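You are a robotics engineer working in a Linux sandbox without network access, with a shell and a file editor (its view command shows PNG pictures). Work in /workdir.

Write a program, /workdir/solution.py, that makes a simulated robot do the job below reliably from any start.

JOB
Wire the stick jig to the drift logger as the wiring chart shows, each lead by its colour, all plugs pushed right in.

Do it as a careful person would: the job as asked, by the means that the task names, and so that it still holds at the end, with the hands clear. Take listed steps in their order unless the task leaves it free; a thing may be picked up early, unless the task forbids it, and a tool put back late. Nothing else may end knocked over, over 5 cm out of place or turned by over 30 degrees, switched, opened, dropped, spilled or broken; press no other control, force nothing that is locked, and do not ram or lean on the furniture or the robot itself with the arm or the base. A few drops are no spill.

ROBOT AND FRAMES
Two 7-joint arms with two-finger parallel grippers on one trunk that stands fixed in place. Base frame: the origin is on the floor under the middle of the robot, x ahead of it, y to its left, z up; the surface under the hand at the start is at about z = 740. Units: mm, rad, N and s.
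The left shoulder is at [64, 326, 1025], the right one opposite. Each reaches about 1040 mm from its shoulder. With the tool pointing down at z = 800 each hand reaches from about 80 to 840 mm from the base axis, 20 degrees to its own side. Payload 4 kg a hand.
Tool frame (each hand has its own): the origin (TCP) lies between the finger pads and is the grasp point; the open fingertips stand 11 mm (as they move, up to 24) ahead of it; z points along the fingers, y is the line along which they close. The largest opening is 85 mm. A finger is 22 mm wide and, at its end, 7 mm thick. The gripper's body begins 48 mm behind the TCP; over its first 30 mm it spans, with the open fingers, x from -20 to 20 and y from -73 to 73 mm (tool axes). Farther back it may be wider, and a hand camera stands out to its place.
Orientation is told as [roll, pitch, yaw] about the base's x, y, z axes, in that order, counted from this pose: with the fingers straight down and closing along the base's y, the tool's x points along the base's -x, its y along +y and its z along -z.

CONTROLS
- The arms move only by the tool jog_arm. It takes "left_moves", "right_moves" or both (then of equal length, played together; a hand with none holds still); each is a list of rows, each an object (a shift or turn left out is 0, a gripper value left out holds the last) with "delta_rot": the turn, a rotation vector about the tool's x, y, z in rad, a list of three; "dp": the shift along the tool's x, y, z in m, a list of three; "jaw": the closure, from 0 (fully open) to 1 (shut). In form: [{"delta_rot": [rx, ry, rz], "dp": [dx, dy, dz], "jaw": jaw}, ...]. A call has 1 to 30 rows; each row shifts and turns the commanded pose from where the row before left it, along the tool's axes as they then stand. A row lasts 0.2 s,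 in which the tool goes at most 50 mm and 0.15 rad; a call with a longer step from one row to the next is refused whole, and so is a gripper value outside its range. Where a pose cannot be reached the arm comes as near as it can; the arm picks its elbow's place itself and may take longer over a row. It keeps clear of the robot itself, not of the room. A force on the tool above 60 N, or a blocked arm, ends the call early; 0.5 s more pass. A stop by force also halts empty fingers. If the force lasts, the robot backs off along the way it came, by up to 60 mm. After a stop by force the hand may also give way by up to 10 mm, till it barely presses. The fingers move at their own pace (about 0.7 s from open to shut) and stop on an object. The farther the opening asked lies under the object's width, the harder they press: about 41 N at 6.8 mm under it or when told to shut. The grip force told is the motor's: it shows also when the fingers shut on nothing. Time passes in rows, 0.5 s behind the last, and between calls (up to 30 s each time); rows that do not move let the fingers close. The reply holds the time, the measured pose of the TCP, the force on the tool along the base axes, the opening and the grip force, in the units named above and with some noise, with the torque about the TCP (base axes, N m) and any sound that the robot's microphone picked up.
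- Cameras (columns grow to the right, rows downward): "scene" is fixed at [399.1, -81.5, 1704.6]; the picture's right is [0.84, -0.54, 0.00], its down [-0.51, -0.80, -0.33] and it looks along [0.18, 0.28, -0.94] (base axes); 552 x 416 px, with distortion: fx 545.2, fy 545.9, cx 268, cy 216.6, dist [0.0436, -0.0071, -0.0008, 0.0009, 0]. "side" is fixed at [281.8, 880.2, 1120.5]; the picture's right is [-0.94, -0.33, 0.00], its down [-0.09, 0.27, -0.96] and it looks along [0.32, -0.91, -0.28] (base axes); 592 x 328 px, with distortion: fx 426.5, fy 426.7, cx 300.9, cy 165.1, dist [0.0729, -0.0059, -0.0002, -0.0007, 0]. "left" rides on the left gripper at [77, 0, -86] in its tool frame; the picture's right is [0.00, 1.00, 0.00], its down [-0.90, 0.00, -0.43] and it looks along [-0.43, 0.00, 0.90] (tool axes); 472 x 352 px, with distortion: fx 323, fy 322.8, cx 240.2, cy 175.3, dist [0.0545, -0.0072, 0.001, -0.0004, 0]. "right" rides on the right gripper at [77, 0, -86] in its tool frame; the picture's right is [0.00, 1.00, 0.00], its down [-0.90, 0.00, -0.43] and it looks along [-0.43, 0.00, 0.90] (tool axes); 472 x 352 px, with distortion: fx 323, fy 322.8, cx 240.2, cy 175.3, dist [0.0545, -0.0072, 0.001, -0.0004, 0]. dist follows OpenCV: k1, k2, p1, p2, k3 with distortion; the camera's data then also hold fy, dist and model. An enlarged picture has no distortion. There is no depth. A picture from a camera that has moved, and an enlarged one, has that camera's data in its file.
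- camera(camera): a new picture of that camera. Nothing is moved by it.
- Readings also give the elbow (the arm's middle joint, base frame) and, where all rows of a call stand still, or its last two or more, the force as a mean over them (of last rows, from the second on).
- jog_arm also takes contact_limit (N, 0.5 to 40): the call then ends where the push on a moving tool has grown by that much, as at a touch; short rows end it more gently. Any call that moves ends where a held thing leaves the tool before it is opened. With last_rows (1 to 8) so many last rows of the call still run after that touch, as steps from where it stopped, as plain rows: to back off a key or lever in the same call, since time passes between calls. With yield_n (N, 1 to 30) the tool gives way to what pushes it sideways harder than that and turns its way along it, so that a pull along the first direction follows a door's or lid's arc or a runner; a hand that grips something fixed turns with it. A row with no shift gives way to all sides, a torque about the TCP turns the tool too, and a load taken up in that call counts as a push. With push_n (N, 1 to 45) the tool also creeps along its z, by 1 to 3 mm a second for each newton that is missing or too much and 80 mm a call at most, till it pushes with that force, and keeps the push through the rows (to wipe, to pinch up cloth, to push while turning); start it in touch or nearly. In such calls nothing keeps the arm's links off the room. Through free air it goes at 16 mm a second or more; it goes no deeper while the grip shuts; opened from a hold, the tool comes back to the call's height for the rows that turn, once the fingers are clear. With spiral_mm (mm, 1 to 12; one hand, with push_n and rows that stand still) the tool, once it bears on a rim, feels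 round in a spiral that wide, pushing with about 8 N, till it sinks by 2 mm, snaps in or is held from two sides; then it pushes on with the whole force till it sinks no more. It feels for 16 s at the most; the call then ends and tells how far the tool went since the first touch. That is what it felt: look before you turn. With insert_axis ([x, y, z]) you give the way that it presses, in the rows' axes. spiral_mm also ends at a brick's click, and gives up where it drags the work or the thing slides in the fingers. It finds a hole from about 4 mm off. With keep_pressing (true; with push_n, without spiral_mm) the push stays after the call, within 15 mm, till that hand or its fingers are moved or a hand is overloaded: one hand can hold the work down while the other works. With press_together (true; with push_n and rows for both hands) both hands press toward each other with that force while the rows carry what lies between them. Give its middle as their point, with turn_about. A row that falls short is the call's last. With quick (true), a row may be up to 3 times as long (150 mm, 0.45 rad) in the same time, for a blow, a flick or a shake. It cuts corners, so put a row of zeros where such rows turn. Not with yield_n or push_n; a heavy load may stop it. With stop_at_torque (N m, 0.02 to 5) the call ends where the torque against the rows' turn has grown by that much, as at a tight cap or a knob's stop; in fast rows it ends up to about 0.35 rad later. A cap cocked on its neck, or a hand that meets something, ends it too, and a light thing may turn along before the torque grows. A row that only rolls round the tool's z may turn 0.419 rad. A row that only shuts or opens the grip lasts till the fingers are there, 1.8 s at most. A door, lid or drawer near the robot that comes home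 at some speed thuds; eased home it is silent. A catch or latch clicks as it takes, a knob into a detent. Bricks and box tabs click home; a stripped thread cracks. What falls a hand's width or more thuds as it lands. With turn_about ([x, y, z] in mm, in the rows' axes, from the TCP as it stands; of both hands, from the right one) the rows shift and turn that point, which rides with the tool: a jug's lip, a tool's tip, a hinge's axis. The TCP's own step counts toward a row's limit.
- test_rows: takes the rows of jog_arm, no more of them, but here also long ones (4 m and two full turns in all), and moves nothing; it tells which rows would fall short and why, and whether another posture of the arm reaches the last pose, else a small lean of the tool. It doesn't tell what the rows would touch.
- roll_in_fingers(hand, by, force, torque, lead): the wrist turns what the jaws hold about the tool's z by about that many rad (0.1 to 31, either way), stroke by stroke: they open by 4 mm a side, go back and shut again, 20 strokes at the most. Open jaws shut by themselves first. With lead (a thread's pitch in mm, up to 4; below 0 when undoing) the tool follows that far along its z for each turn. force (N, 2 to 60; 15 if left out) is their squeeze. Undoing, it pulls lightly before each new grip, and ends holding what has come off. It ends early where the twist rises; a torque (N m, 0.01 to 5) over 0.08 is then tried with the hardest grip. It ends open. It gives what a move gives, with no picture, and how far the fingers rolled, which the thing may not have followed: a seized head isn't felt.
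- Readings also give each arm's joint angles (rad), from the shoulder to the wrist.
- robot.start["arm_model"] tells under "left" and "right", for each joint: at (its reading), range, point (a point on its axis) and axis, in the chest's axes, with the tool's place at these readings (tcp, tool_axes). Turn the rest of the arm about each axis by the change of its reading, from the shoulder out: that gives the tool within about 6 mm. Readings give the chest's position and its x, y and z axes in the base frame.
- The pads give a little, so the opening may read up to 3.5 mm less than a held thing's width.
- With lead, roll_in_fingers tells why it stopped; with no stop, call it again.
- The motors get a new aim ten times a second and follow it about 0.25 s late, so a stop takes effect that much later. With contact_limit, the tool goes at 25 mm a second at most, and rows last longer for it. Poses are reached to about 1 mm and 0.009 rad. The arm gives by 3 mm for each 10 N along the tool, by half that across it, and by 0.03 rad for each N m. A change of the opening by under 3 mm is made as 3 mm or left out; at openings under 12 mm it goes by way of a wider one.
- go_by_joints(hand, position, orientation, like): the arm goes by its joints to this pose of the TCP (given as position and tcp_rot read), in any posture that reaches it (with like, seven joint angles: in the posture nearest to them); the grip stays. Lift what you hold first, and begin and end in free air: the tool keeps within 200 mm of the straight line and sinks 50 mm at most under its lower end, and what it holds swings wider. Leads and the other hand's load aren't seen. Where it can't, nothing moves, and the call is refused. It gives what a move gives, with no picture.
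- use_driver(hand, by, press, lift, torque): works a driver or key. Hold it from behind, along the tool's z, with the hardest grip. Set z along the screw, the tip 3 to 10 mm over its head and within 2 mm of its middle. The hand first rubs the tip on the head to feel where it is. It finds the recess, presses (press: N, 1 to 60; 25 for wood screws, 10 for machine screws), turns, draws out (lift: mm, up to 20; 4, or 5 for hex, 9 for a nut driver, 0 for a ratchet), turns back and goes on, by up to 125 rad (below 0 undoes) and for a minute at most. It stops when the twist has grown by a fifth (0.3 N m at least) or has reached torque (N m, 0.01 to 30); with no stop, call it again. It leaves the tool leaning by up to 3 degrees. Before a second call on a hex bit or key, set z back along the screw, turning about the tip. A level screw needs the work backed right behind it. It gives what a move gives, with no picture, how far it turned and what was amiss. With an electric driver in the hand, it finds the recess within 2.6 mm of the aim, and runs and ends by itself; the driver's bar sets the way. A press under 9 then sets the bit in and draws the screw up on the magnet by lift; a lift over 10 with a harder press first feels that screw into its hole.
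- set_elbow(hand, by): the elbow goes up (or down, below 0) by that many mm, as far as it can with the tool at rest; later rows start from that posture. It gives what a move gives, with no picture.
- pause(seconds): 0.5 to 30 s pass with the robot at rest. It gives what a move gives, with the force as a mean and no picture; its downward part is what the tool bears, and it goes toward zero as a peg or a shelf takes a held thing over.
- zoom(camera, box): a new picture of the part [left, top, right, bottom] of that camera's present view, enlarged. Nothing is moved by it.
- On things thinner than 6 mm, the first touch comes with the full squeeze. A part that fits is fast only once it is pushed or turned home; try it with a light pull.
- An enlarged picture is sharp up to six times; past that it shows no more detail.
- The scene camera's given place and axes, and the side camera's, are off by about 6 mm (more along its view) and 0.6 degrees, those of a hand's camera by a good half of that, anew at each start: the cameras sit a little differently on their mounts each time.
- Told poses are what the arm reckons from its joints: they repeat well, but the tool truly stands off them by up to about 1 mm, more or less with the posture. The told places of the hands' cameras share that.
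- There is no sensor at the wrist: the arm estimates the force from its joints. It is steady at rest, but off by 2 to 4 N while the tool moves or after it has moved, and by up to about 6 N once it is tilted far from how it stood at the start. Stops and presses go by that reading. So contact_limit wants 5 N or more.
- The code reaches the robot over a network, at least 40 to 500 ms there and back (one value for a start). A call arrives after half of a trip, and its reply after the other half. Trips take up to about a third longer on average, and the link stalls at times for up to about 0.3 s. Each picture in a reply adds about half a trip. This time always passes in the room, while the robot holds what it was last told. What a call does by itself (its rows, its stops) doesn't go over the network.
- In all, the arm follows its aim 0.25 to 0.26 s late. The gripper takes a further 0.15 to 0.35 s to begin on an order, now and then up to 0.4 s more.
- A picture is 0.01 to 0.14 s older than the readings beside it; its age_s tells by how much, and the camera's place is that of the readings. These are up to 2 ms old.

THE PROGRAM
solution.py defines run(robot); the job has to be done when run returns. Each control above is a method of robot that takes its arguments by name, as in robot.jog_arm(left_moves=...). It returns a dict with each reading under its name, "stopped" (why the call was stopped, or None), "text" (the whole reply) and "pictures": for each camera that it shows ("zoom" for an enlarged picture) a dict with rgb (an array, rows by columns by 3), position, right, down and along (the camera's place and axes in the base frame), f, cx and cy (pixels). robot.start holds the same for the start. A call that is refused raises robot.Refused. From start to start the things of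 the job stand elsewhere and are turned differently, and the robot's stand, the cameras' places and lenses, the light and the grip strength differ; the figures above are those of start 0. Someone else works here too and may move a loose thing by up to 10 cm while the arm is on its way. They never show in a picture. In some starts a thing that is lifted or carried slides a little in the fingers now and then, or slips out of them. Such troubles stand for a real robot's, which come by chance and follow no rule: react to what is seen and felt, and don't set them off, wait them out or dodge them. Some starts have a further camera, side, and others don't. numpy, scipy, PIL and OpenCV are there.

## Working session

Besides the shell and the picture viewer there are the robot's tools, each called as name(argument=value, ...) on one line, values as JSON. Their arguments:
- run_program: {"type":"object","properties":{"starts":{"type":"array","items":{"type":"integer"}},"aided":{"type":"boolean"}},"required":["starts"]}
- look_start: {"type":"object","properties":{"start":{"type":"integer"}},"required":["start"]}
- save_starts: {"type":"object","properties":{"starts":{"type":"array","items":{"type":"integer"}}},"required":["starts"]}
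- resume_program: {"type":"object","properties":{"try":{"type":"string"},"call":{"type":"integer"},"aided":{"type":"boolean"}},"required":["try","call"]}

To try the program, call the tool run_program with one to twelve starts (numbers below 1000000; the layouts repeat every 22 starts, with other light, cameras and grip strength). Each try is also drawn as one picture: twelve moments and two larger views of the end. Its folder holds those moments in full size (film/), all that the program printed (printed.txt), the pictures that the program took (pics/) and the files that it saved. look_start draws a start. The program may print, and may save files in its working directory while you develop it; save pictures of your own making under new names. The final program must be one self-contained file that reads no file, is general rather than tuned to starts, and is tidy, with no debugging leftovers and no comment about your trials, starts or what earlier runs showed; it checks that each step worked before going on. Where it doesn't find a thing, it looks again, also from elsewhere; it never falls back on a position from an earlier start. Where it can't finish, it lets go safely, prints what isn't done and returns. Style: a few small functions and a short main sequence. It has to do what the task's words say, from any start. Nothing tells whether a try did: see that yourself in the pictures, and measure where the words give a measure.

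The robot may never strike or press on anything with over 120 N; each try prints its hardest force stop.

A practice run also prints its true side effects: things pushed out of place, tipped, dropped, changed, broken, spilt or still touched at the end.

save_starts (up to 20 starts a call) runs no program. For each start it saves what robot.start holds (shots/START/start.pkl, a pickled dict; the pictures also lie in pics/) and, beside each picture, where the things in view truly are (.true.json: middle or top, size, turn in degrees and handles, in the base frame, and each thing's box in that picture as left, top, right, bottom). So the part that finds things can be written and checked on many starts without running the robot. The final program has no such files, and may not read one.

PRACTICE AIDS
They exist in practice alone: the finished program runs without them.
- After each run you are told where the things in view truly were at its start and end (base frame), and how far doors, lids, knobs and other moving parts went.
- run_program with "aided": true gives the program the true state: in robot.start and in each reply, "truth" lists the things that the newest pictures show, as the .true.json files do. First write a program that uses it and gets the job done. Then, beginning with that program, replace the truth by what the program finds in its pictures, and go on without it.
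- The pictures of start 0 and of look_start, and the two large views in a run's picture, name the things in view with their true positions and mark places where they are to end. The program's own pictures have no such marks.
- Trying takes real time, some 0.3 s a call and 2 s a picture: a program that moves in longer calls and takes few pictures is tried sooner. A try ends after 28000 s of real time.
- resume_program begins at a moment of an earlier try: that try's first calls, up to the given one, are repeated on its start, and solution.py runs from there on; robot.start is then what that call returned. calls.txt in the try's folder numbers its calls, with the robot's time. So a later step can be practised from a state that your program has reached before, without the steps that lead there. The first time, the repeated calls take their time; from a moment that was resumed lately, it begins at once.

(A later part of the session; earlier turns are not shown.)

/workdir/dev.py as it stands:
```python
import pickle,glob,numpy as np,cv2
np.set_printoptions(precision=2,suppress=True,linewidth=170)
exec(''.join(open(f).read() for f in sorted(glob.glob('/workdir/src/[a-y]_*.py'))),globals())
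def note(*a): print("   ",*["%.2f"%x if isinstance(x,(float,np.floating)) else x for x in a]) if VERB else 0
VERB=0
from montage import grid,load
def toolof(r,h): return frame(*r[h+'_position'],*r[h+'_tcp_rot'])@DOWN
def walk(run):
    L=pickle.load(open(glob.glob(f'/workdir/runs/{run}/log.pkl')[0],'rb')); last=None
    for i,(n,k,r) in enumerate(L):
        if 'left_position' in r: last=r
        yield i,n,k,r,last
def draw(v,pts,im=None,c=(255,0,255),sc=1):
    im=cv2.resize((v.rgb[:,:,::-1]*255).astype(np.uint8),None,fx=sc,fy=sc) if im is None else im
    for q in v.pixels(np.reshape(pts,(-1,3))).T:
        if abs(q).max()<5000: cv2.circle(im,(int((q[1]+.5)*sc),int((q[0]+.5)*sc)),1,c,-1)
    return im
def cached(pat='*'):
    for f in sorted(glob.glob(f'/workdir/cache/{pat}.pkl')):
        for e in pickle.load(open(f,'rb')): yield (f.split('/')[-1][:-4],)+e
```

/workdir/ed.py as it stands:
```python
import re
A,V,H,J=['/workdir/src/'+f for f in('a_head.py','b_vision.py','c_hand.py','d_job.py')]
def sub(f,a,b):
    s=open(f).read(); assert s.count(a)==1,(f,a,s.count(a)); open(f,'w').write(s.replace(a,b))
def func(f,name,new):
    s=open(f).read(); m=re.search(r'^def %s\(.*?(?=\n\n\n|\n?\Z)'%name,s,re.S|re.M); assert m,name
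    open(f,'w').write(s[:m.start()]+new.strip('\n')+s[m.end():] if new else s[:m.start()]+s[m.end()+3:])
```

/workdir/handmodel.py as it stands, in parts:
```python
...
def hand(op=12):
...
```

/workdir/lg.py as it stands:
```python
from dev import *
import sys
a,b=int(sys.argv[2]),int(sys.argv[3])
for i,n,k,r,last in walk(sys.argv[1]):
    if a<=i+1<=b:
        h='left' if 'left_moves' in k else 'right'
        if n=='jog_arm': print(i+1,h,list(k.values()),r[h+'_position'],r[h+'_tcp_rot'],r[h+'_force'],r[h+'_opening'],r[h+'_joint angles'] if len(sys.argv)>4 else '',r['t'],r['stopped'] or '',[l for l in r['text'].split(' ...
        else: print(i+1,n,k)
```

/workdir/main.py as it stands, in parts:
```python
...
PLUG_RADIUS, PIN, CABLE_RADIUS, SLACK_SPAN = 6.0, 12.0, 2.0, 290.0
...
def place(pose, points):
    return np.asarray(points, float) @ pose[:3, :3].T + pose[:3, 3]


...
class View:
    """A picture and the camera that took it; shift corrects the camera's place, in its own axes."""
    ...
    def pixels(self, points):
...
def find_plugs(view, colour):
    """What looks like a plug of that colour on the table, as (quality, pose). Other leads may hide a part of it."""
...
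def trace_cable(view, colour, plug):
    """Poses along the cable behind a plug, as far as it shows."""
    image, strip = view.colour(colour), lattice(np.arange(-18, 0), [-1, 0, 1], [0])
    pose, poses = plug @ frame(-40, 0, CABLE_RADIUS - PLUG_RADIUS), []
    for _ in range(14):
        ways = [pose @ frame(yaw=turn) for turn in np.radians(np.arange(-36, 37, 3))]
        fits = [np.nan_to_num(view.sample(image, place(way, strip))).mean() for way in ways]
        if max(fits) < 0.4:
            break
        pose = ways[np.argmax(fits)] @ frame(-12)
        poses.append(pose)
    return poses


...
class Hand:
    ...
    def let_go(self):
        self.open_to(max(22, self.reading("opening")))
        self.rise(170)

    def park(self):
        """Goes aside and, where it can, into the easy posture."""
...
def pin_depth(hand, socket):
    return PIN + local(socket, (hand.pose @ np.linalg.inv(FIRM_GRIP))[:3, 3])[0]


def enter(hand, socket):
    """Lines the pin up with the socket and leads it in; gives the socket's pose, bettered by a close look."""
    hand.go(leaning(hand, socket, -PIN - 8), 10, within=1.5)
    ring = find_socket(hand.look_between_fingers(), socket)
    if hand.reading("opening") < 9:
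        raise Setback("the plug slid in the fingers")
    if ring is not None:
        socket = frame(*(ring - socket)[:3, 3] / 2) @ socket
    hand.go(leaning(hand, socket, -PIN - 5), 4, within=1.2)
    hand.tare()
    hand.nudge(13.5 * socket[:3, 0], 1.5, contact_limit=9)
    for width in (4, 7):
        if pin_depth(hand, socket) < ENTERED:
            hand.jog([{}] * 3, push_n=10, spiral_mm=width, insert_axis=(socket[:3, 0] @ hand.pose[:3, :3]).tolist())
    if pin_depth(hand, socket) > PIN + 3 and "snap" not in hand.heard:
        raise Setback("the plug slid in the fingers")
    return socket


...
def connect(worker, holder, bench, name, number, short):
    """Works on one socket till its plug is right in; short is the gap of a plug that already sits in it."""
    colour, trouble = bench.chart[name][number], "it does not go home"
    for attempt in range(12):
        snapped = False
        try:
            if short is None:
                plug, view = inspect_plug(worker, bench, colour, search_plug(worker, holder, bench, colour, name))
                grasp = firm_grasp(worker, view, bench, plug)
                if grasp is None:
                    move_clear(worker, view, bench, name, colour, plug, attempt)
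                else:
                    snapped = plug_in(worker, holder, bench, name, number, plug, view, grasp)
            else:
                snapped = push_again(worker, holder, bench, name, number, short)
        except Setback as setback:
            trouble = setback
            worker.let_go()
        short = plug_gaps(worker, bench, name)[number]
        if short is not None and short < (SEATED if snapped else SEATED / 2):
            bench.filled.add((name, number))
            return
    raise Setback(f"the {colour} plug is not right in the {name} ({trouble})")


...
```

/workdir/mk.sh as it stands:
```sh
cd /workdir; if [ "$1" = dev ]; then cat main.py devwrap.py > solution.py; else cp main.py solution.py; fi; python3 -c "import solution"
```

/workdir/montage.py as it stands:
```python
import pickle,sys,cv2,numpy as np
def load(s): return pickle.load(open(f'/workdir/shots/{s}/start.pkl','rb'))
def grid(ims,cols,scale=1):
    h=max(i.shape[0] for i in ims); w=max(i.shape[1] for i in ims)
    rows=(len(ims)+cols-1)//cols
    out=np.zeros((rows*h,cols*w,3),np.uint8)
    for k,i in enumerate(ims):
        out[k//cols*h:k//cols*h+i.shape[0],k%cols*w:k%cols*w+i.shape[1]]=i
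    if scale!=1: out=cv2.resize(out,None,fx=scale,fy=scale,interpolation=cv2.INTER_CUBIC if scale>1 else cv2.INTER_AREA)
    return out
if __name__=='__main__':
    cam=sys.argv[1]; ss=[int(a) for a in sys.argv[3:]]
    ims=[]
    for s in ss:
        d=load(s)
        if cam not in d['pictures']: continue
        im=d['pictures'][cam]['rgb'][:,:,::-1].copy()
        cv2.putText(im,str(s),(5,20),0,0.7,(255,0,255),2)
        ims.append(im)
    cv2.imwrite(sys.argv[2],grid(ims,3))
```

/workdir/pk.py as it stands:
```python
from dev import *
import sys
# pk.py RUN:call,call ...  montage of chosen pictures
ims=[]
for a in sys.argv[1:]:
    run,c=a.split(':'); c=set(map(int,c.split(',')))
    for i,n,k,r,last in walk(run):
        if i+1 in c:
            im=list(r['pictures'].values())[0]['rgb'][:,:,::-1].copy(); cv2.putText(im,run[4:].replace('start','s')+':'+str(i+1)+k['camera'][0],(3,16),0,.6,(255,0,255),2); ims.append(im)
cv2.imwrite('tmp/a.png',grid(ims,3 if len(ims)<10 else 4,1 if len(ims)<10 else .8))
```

```bash
cd /workdir && python - <<'E'
from dev import *
for i,n,k,r,last in walk('030_start308'):
    if 280<=i+1<=296 and n=='jog_arm' and 'right_moves' in k: print(i+1,r['right_position'],r['right_tcp_rot'],r['right_joint angles'],'REACH' if 'out of reach' in r['text'] else '')
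E
python lg.py 030_start306 240 266 | cut -c1-105; python pk.py 030_start306:239,283,298,313 030_start308:284,301
```

```text
281 [581.5, 113.7, 979.1] [-0.005, 0.096, -1.58] [0.579, 1.035, -0.469, 0.44, 0.332, 1.642, 0.78] 
283 [611.4, 118.9, 924.2] [0.026, 0.047, -0.782] [0.656, 1.278, -0.454, 0.031, 0.4, 1.813, 1.676] REACH
285 [586.7, 81.1, 840.1] [0.002, -0.002, -2.503] [0.593, 1.065, -0.211, 0.782, 0.192, 1.309, -0.106] 
286 [587.7, 80.0, 794.0] [0.0, 0.003, -2.491] [0.586, 1.108, -0.208, 0.84, 0.199, 1.206, -0.101] 
287 [588.2, 79.9, 764.1] [0.0, 0.005, -2.501] [0.588, 1.145, -0.201, 0.859, 0.199, 1.148, -0.112] 
288 [588.1, 79.7, 765.0] [0.0, 0.005, -2.501] [0.586, 1.143, -0.201, 0.859, 0.199, 1.15, -0.112] 
289 [587.8, 80.5, 780.9] [0.0, 0.005, -2.501] [0.588, 1.124, -0.202, 0.85, 0.195, 1.178, -0.11] 
290 [582.4, 179.7, 780.7] [0.003, 0.0, 1.864] [0.777, 1.429, 0.11, 0.12, -0.112, 1.597, -2.04] 
291 [581.7, 179.5, 766.0] [0.005, 0.0, 1.866] [0.778, 1.422, 0.11, 0.183, -0.112, 1.543, -2.035] 
292 [581.6, 179.6, 766.1] [0.005, 0.0, 1.866] [0.778, 1.421, 0.11, 0.183, -0.112, 1.541, -2.035] 
293 [579.2, 178.7, 835.8] [-0.005, -0.001, 1.864] [0.777, 1.391, 0.328, 0.024, -0.328, 1.723, -2.047] 
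294 [582.5, 175.5, 837.5] [-0.007, -0.002, 1.934] [0.775, 1.382, 0.405, 0.035, -0.401, 1.719, -1.969] REACH
296 [542.2, 75.5, 1007.4] [-0.019, -0.288, 0.142] [1.269, 1.316, 2.147, 1.14, -1.567, 1.906, -3.056] REACH
240 right [1] [661.1, -15.2, 788.7] [0.73, -0.037, -0.033] [-1.8, -0.1, -0.7] 11.7  357.5  ["right joints
241 right [10, 9] [662.9, -14.0, 786.6] [0.731, -0.031, -0.017] [-0.5, 0.0, -1.4] 11.7  359.8 stopped in 
242 right [3, 10, 4, [-0.9992715593366744, -0.004104379939240967, 0.03794080608217373]] [680.1, -9.1, 782
243 right [3] [681.3, -8.2, 782.0] [0.729, 0.014, 0.024] [-10.5, -2.2, 0.2] 10.9  365.6  ["right joints a
244 right [2] [681.3, -8.1, 781.9] [0.729, 0.018, 0.027] [-18.0, -3.4, 1.3] 10.5  366.6  ["right joints a
245 right [1] [681.3, -8.0, 781.8] [0.73, 0.019, 0.026] [-21.6, -4.1, 1.7] 10.5  367.4  ["right joints al
246 right [1] [681.2, -8.0, 781.8] [0.729, 0.021, 0.028] [-24.2, -2.9, 0.3] 10.5  368.2  ["right joints a
247 right [2] [678.1, -9.0, 781.0] [0.729, 0.021, 0.033] [-14.4, -0.1, -1.6] 0.0  369.2  ["right joints a
248 right [2] [677.8, -9.2, 781.0] [0.73, 0.014, 0.026] [-7.7, 1.1, -2.4] 0.0  370.3  ["right joints allo
249 right [1] [677.7, -10.3, 781.5] [0.729, 0.012, 0.021] [-6.0, 0.2, -1.4] 0.0  371.1  ["right joints al
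250 right [1] [677.6, -10.4, 781.9] [0.731, 0.009, 0.021] [-3.8, 1.7, -2.0] 0.0  371.9  ["right joints al
251 right [1] [677.7, -10.1, 782.0] [0.731, 0.007, 0.019] [1.8, 0.1, -0.6] 16.8  373.5  ["right joints al
252 right [1] [678.4, -11.0, 781.0] [0.731, 0.009, 0.012] [0.6, -0.1, -1.1] 16.8  374.3  ["right joints a
253 right [1] [679.3, -11.5, 781.8] [0.729, 0.007, 0.011] [1.4, 0.0, -0.8] 11.7  375.5  ["right joints al
254 right [3] [681.2, -9.7, 778.8] [0.73, 0.021, 0.023] [-12.6, -3.5, 0.1] 10.5  376.7  ["right joints al
255 right [2] [678.7, -6.3, 778.6] [0.73, 0.032, 0.038] [-21.4, -2.1, -0.5] 0.0  377.8  ["right joints al
256 right [1] [678.8, -6.6, 778.3] [0.729, 0.035, 0.042] [-25.0, -3.5, 0.8] 0.0  378.6  ["right joints al
257 right [1] [678.9, -6.7, 778.2] [0.731, 0.037, 0.046] [-25.3, -2.4, 0.4] 0.0  379.4  ["right joints al
258 right [1] [679.0, -6.8, 778.1] [0.731, 0.036, 0.047] [-25.8, -1.1, -0.3] 0.0  380.2  ["right joints a
259 right [3] [678.6, -7.2, 778.1] [0.731, 0.028, 0.035] [-12.6, 2.5, -3.9] 0.0  381.4  ["right joints al
260 right [2] [678.3, -8.9, 777.7] [0.731, 0.023, 0.028] [-8.9, 2.1, -1.7] 0.0  382.4  ["right joints all
261 right [1] [678.1, -9.4, 778.5] [0.731, 0.018, 0.024] [-5.9, 1.0, -1.3] 0.0  383.2  ["right joints all
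262 right [1] [678.1, -9.2, 778.7] [0.731, 0.016, 0.021] [-4.3, 0.4, -1.5] 0.0  384.0  ["right joints all
263 right [1] [677.9, -8.9, 778.9] [0.731, 0.014, 0.021] [0.8, -0.5, -1.2] 16.8  385.7  ["right joints al
264 right [1] [680.5, -10.7, 778.8] [0.736, 0.005, 0.012] [0.1, 0.1, -0.2] 16.8  386.5  ["right joints al
265 right [1] [680.8, -10.3, 778.6] [0.729, 0.0, 0.012] [0.8, 0.3, 0.0] 0.0  387.7  ["right joints allow 
266 right [8] [651.3, -11.3, 779.4] [0.728, 0.0, 0.012] [1.1, -0.8, -0.4] 0.0  389.9  ["right joints allo
```

View /workdir/tmp/a.png

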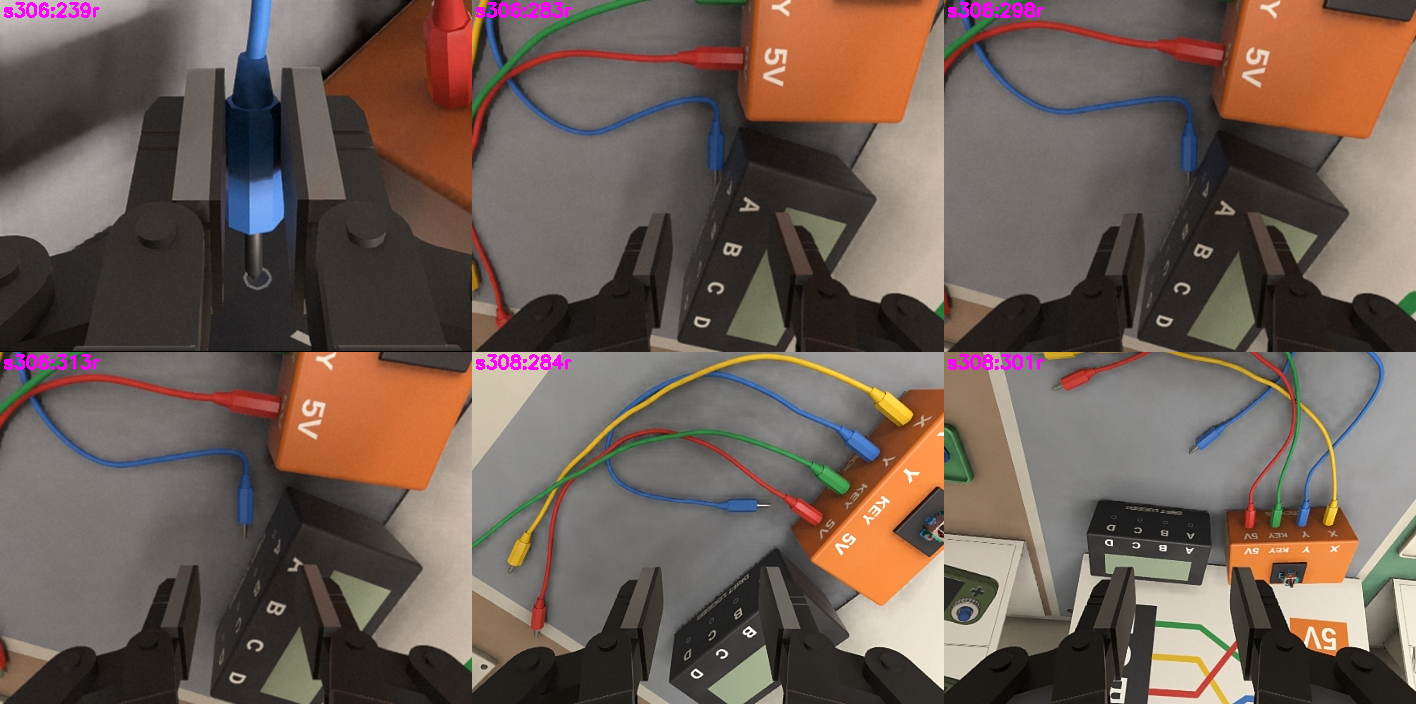

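```bash
cd /workdir && cat > t35.py <<'E'
import pickle,glob,re,numpy as np
np.set_printoptions(precision=0,suppress=True,linewidth=170)
for f in sorted(glob.glob('runs/02[2-69]*/log.pkl')+glob.glob('runs/03*/log.pkl')):
    L=pickle.load(open(f,'rb'))
    for h in('left','right'):
        seq=[(i+1,r) for i,(n,k,r) in enumerate(L) if n=='jog_arm' and h+'_moves' in k]
        on=None
        for i,r in seq:
            c=1.5<r[h+'_opening']<6 and r[h+'_finger_force']>15
            if c and on is None: on=(i,r)
            if not c and on is not None:
                a=on[1]; print(f.split('/')[1],int(re.search(r'start(\d+)',f).group(1))%22,on[0],h,np.array(a[h+'_position']),'->',np.array(r[h+'_position']),np.degrees([a[h+'_tcp_rot'][2],r[h+'_tcp_rot'][2]])); on=None
E
python t35.py
cat > t36.py <<'E'
import pickle,numpy as np,sys
exec(open('main.py').read())
from montage import grid
ims=[]
for run,call,colour in [('030_start306',283,'blue'),('030_start306',298,'blue'),('030_start306',313,'blue'),('030_start308',284,'blue'),('029_start304',539,'yellow'),('029_start303',253,'green')]:
    L=pickle.load(open(f'runs/{run}/log.pkl','rb')); n,k,r=L[call-1]; h=k['camera']
    sh=[l for l in open(f'runs/{run}/notes.txt') if 'camera_shift' in l][0 if h=='right' else 1]
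    sh=np.array(sh.split('[')[1].split(']')[0].split(),float)
    v=View(r['pictures'][h],sh); plug=max(find_plugs(v,colour),key=lambda s:s[0]-(s[1][0,3]<640))[1]
    im=r['pictures'][h]['rgb'][:,:,::-1].copy()
    for p in trace_cable(v,colour,plug):
        a,b=v.pixels(place(p,[(0,4,0),(0,-4,0)])).T; cv2.line(im,(int(a[1]),int(a[0])),(int(b[1]),int(b[0])),(255,255,255),1)
    ims.append(im)
cv2.imwrite('tmp/a.png',grid(ims,3,1))
E
python t36.py
```

```text
024_start72 6 64 left [514.  46. 765.] -> [499.  44. 767.] [87. 87.]
026_start193 17 50 left [645. 121. 765.] -> [614.  62. 766.] [48. 64.]
029_start301 15 190 right [569.  46. 765.] -> [558.  59. 766.] [-45. -61.]
029_start302 16 278 right [686. -19. 791.] -> [690. -23. 793.] [-2. -1.]
029_start303 17 48 left [639. 116. 764.] -> [553. 107. 766.] [54. 67.]
029_start303 17 126 left [606.  84. 766.] -> [604.  58. 766.] [52. 79.]
029_start304 18 587 right [632. -74. 764.] -> [613. -43. 768.] [ -21. -109.]
029_start305 19 426 right [613. -79. 766.] -> [594. -44. 768.] [-16. -73.]
030_start303 17 48 left [638. 116. 764.] -> [551. 108. 766.] [52. 64.]
030_start308 0 288 right [588.  80. 765.] -> [582. 180. 766.] [-143.  107.]
030_start309 1 97 left [597.  86. 765.] -> [559.  47. 766.] [26. 70.]
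```

View /workdir/tmp/a.png

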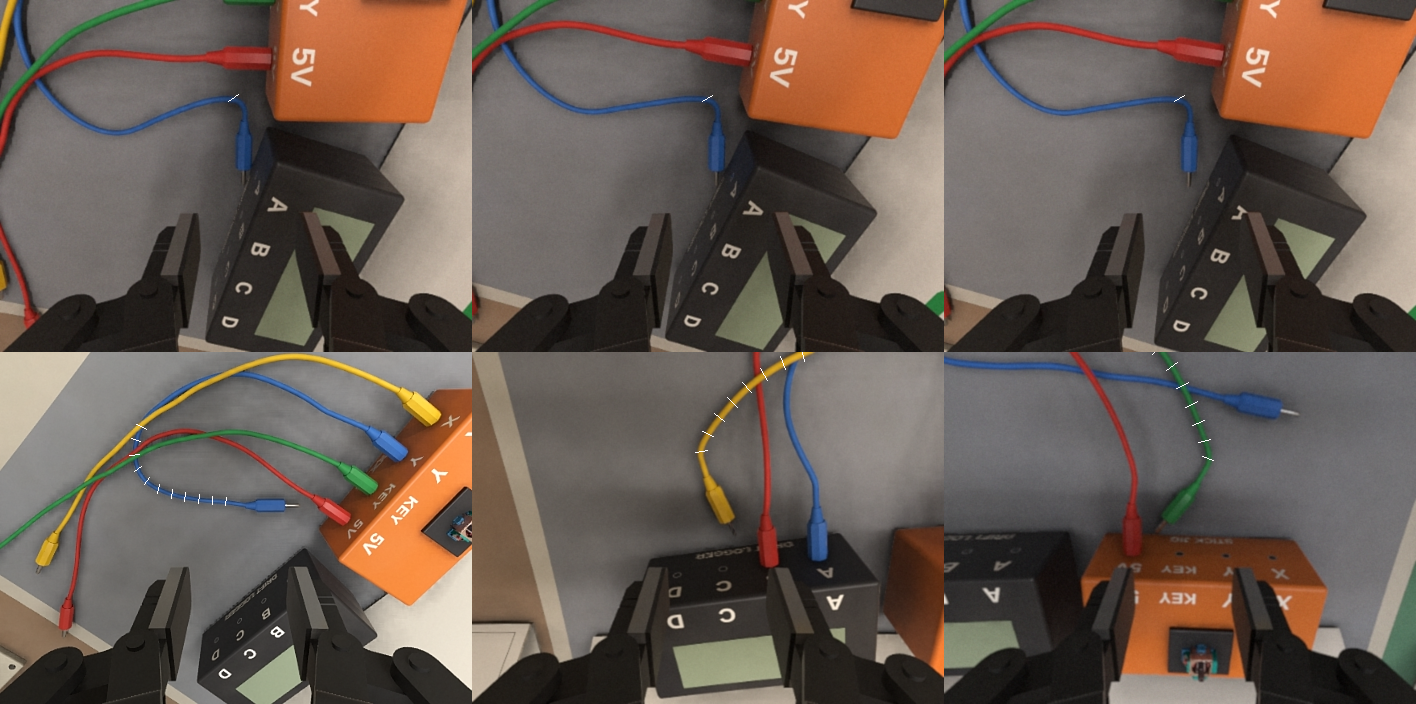

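```bash
cd /workdir && python - <<'E'
from ed import *
f='main.py'
sub(f,"np.radians(np.arange(-36, 37, 3))","np.radians(np.arange(-72, 73, 3))")
sub(f,'''            trouble = setback
            worker.let_go()
''','''            trouble = setback
            worker.let_go()
            worker.park()
''')
sub(f,'''    if pin_depth(hand, socket) > PIN + 3 and "snap" not in hand.heard:''','''    if pin_depth(hand, socket) > PIN and "snap" not in hand.heard:''')
E
python t36.py
```

```text
(no output)
```

View /workdir/tmp/a.png

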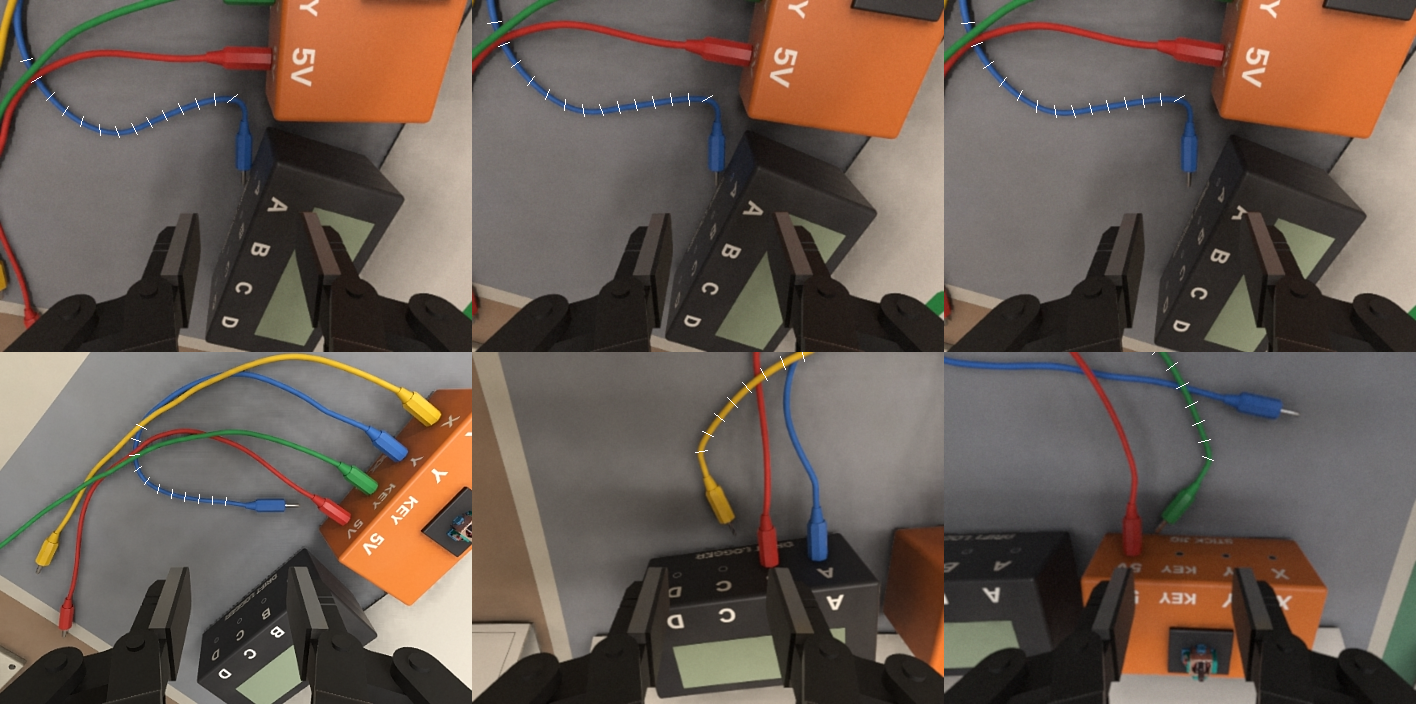

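```bash
cd /workdir && sh mk.sh dev; sed -n '276,284p' runs/030_start306/calls.txt | cut -c1-120
```

```text
276 411.1 s jog_arm
277 411.9 s go_by_joints
278 413.4 s jog_arm
279 413.5 s camera
280 416.4 s jog_arm
281 416.6 s camera
282 418.5 s jog_arm
283 418.6 s camera
284 422.2 s jog_arm
```

resume_program(try="030_start306", call=281)

```text
start 306: the program ran to its end; ended at 961 s after 325 calls; force stops 0; side effects: none; picture: runs/031_start306/film.png
truly, at the start (base frame, mm): yellow lead middle [536.0, -18.0, 742.0]; yellow plug middle [530.0, 172.0, 746.0], turned -178.0 degrees; yellow plug middle [543.0, -207.0, 746.0], turned -178.0 degrees; blue lead middle [680.0, -71.0, 742.0]; blue plug middle [616.0, 107.0, 746.0], turned -161.0 degrees; blue plug middle [743.0, -250.0, 746.0], turned -161.0 degrees; green lead middle [489.0, -25.0, 742.0]; green plug middle [492.0, 165.0, 746.0], turned 179.0 degrees; green plug middle [486.0, -214.0, 746.0], turned 179.0 degrees; red lead middle [561.0, 56.0, 742.0]; red plug middle [568.0, 245.0, 746.0], turned 178.0 degrees; red plug middle [556.0, -133.0, 746.0], turned 178.0 degrees; button pad middle [517.0, 327.0, 755.0], turned -90.0 degrees; lock ring middle [542.0, -321.0, 773.0], turned -90.0 degrees; menu key strip middle [577.0, 354.0, 754.0], turned -90.0 degrees; direction pad middle [517.0, 381.0, 754.0], turned -90.0 degrees
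truly, at the end (base frame, mm): yellow lead middle [582.0, 32.0, 761.0]; yellow plug middle [650.0, 154.0, 774.0], turned 106.0 degrees; yellow plug middle [690.0, -63.0, 774.0], turned 73.0 degrees; blue lead middle [592.0, 20.0, 757.0]; blue plug middle [659.0, 124.0, 774.0], turned 106.0 degrees; blue plug middle [690.0, -1.0, 774.0], turned 89.0 degrees; green lead middle [585.0, -10.0, 763.0]; green plug middle [667.0, 94.0, 774.0], turned 106.0 degrees; green plug middle [690.0, -94.0, 774.0], turned -84.0 degrees; red lead middle [586.0, -2.0, 757.0]; red plug middle [676.0, 64.0, 774.0], turned 106.0 degrees; red plug middle [690.0, -32.0, 774.0], turned -89.0 degrees; lock ring middle [542.0, -321.0, 773.0], turned -90.0 degrees; direction pad middle [517.0, 381.0, 754.0], turned -90.0 degrees; button pad middle [517.0, 327.0, 755.0], turned -90.0 degrees; handheld middle [530.0, -405.0, 760.0], turned -90.0 degrees
All four leads are wired as the chart shows.
325 calls; 104 pin missed socket; 158 pin missed socket
```

```bash
cd /workdir && grep -v -E "find_box" runs/031_start306/notes.txt | awk '$1>25 && $1<215' | cut -c1-130 | sed 's/array//g'; python lg.py 031_start306 92 105 | cut -c1-125; python - <<'E'
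from dev import *
ims=[cv2.resize(r['pictures']['zoom']['rgb'][:,:,::-1],(428,320)) for i,n,k,r,last in walk('031_start306') if n=='zoom']
cv2.imwrite('tmp/a.png',grid(ims,3,1))
E
```

```text
 28 plug_gaps logger [None, None, None, None]
 34 search_plug blue logger [694.9 -10.4 746.  -72.4]
 36 inspect_plug blue [([694.6, -11.5, 746. , -72.9])]
 36 firm_grasp None
 36 free_spot blue [632.6 -11.5 746.  -72.9]
 45 move_clear logger blue 0 None
 47 plug_gaps logger [None, None, None, None]
 53 search_plug blue logger [652.6  11.6 746.  -37.3]
 55 inspect_plug blue [([653.4,   9.8, 746. , -37.1])]
 55 firm_grasp None
 55 free_spot blue [635.4 -10.2 746.  -67.1]
 64 move_clear logger blue 1 None
 66 plug_gaps logger [None, None, None, None]
 72 search_plug blue logger [644.2  -8.3 746.  -46.1]
 74 inspect_plug blue [([645.1, -10.4, 746. , -45.7])]
 74 firm_grasp ('G', ([629.8,   5.4, 765.5, 134.3]), 24, 12.0)
 90 find_socket [699.6  -2.5 773.8   0.1]
 92 stopped stopped in row 9 (right hand): the force on the tool changed by as much as was asked; the 
 92 pin_depth 1.08
 93 pin_depth 1.47
 94 pin_depth 2.01
104 pin_depth 3.43
104 SETBACK the pin missed the socket
109 free_spot blue [635.1 -10.4 746.  -67.1]
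119 plug_gaps logger [None, None, None, None]
127 search_plug blue logger [648.5 -10.3 746.  -39.5]
129 inspect_plug blue [([648.9, -12. , 746. , -38.4])]
129 firm_grasp ('G', ([631.7,   1.7, 765.5, 141.6]), 24, 12.0)
145 find_socket [699.5  -2.7 773.8   0.1]
147 stopped stopped in row 9 (right hand): the force on the tool changed by as much as was asked; the 
147 pin_depth 0.83
148 pin_depth 1.36
149 pin_depth 1.57
158 pin_depth 2.45
158 SETBACK the pin missed the socket
163 free_spot blue [634.9 -12.  746.  -67.1]
173 plug_gaps logger [None, None, None, None]
181 search_plug blue logger [647.3 -10.9 746.  -44.5]
183 inspect_plug blue [([646.5, -12. , 746. , -44.6])]
183 firm_grasp ('G', ([630.8,   3.4, 765.5, 135.4]), 24, 12.0)
199 find_socket [699.7  -2.4 773.8  -0. ]
201 stopped stopped in row 8 (right hand): the force on the tool changed by as much as was asked; the 
201 pin_depth -0.61
202 stopped stopped in row 3 (right hand): it sank and bears again, or is held from two sides; the com
202 pin_depth 7.40
202 pin_depth 7.40
211 push_home True
92 right [9, 9] [667.2, -15.0, 787.8] [0.736, -0.035, -0.028] [-1.0, -1.0, -0.4] 11.7  549.1 stopped in row 9 (right hand): t
93 right [3, 10, 4, [-0.9989571902269355, -0.0017327908034169965, 0.04562378250362268]] [667.8, -15.6, 789.0] [0.728, -0.031,
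94 right [3, 10, 7, [-0.9993512905262057, -0.006923439905276511, 0.035342101005532096]] [668.3, -17.2, 795.3] [0.735, -0.03, 
95 right [2] [669.0, -16.6, 794.7] [0.733, -0.024, -0.019] [-16.2, -0.7, 1.3] 11.7  584.1  ["right joints allow a turn about 
96 right [1] [669.5, -15.4, 793.9] [0.732, -0.023, -0.016] [-17.4, -1.0, 0.3] 11.7  584.9  ["right joints allow a turn about 
97 right [1] [669.9, -15.1, 793.5] [0.731, -0.021, -0.014] [-18.7, -0.3, 0.2] 11.7  585.7  ["right joints allow a turn about 
98 right [1] [669.9, -15.1, 793.5] [0.731, -0.019, -0.012] [-19.3, -0.1, -0.3] 11.7  586.5  ["right joints allow a turn about
99 right [2] [669.7, -15.7, 794.2] [0.733, -0.026, -0.019] [-9.6, 2.8, -2.6] 11.7  587.5  ["right joints allow a turn about t
100 right [1] [669.8, -17.1, 795.0] [0.733, -0.031, -0.026] [-4.9, 2.0, -1.4] 11.7  588.3  ["right joints allow a turn about 
101 right [1] [669.7, -17.1, 795.1] [0.733, -0.033, -0.028] [-3.7, 1.4, -1.6] 11.7  589.1  ["right joints allow a turn about 
102 right [1] [669.7, -17.2, 795.1] [0.735, -0.037, -0.033] [-2.2, 1.0, -0.5] 11.7  589.9  ["right joints allow a turn about 
103 right [1] [669.5, -18.3, 795.5] [0.735, -0.038, -0.033] [-1.6, 2.0, -0.6] 11.7  590.7  ["right joints allow a turn about 
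104 right [1] [669.4, -18.7, 795.1] [0.733, -0.04, -0.035] [0.2, 1.5, -0.1] 11.7  591.5  ["right joints allow a turn about th
105 right [8] [639.6, -17.9, 794.7] [0.733, -0.04, -0.035] [-0.2, -0.2, 0.5] 11.7  593.8  ["right joints allow a turn about t
```

View /workdir/tmp/a.png

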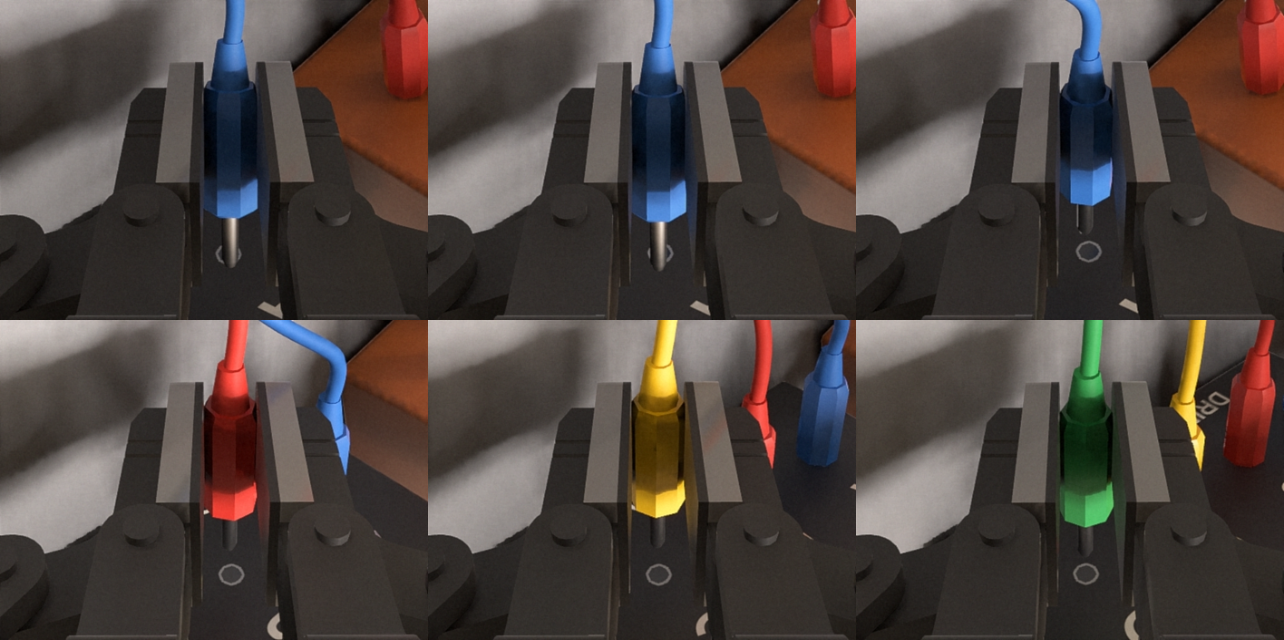

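```bash
cd /workdir && cat main.py inject.py devwrap.py > solution.py
```

```text
(no output)
```

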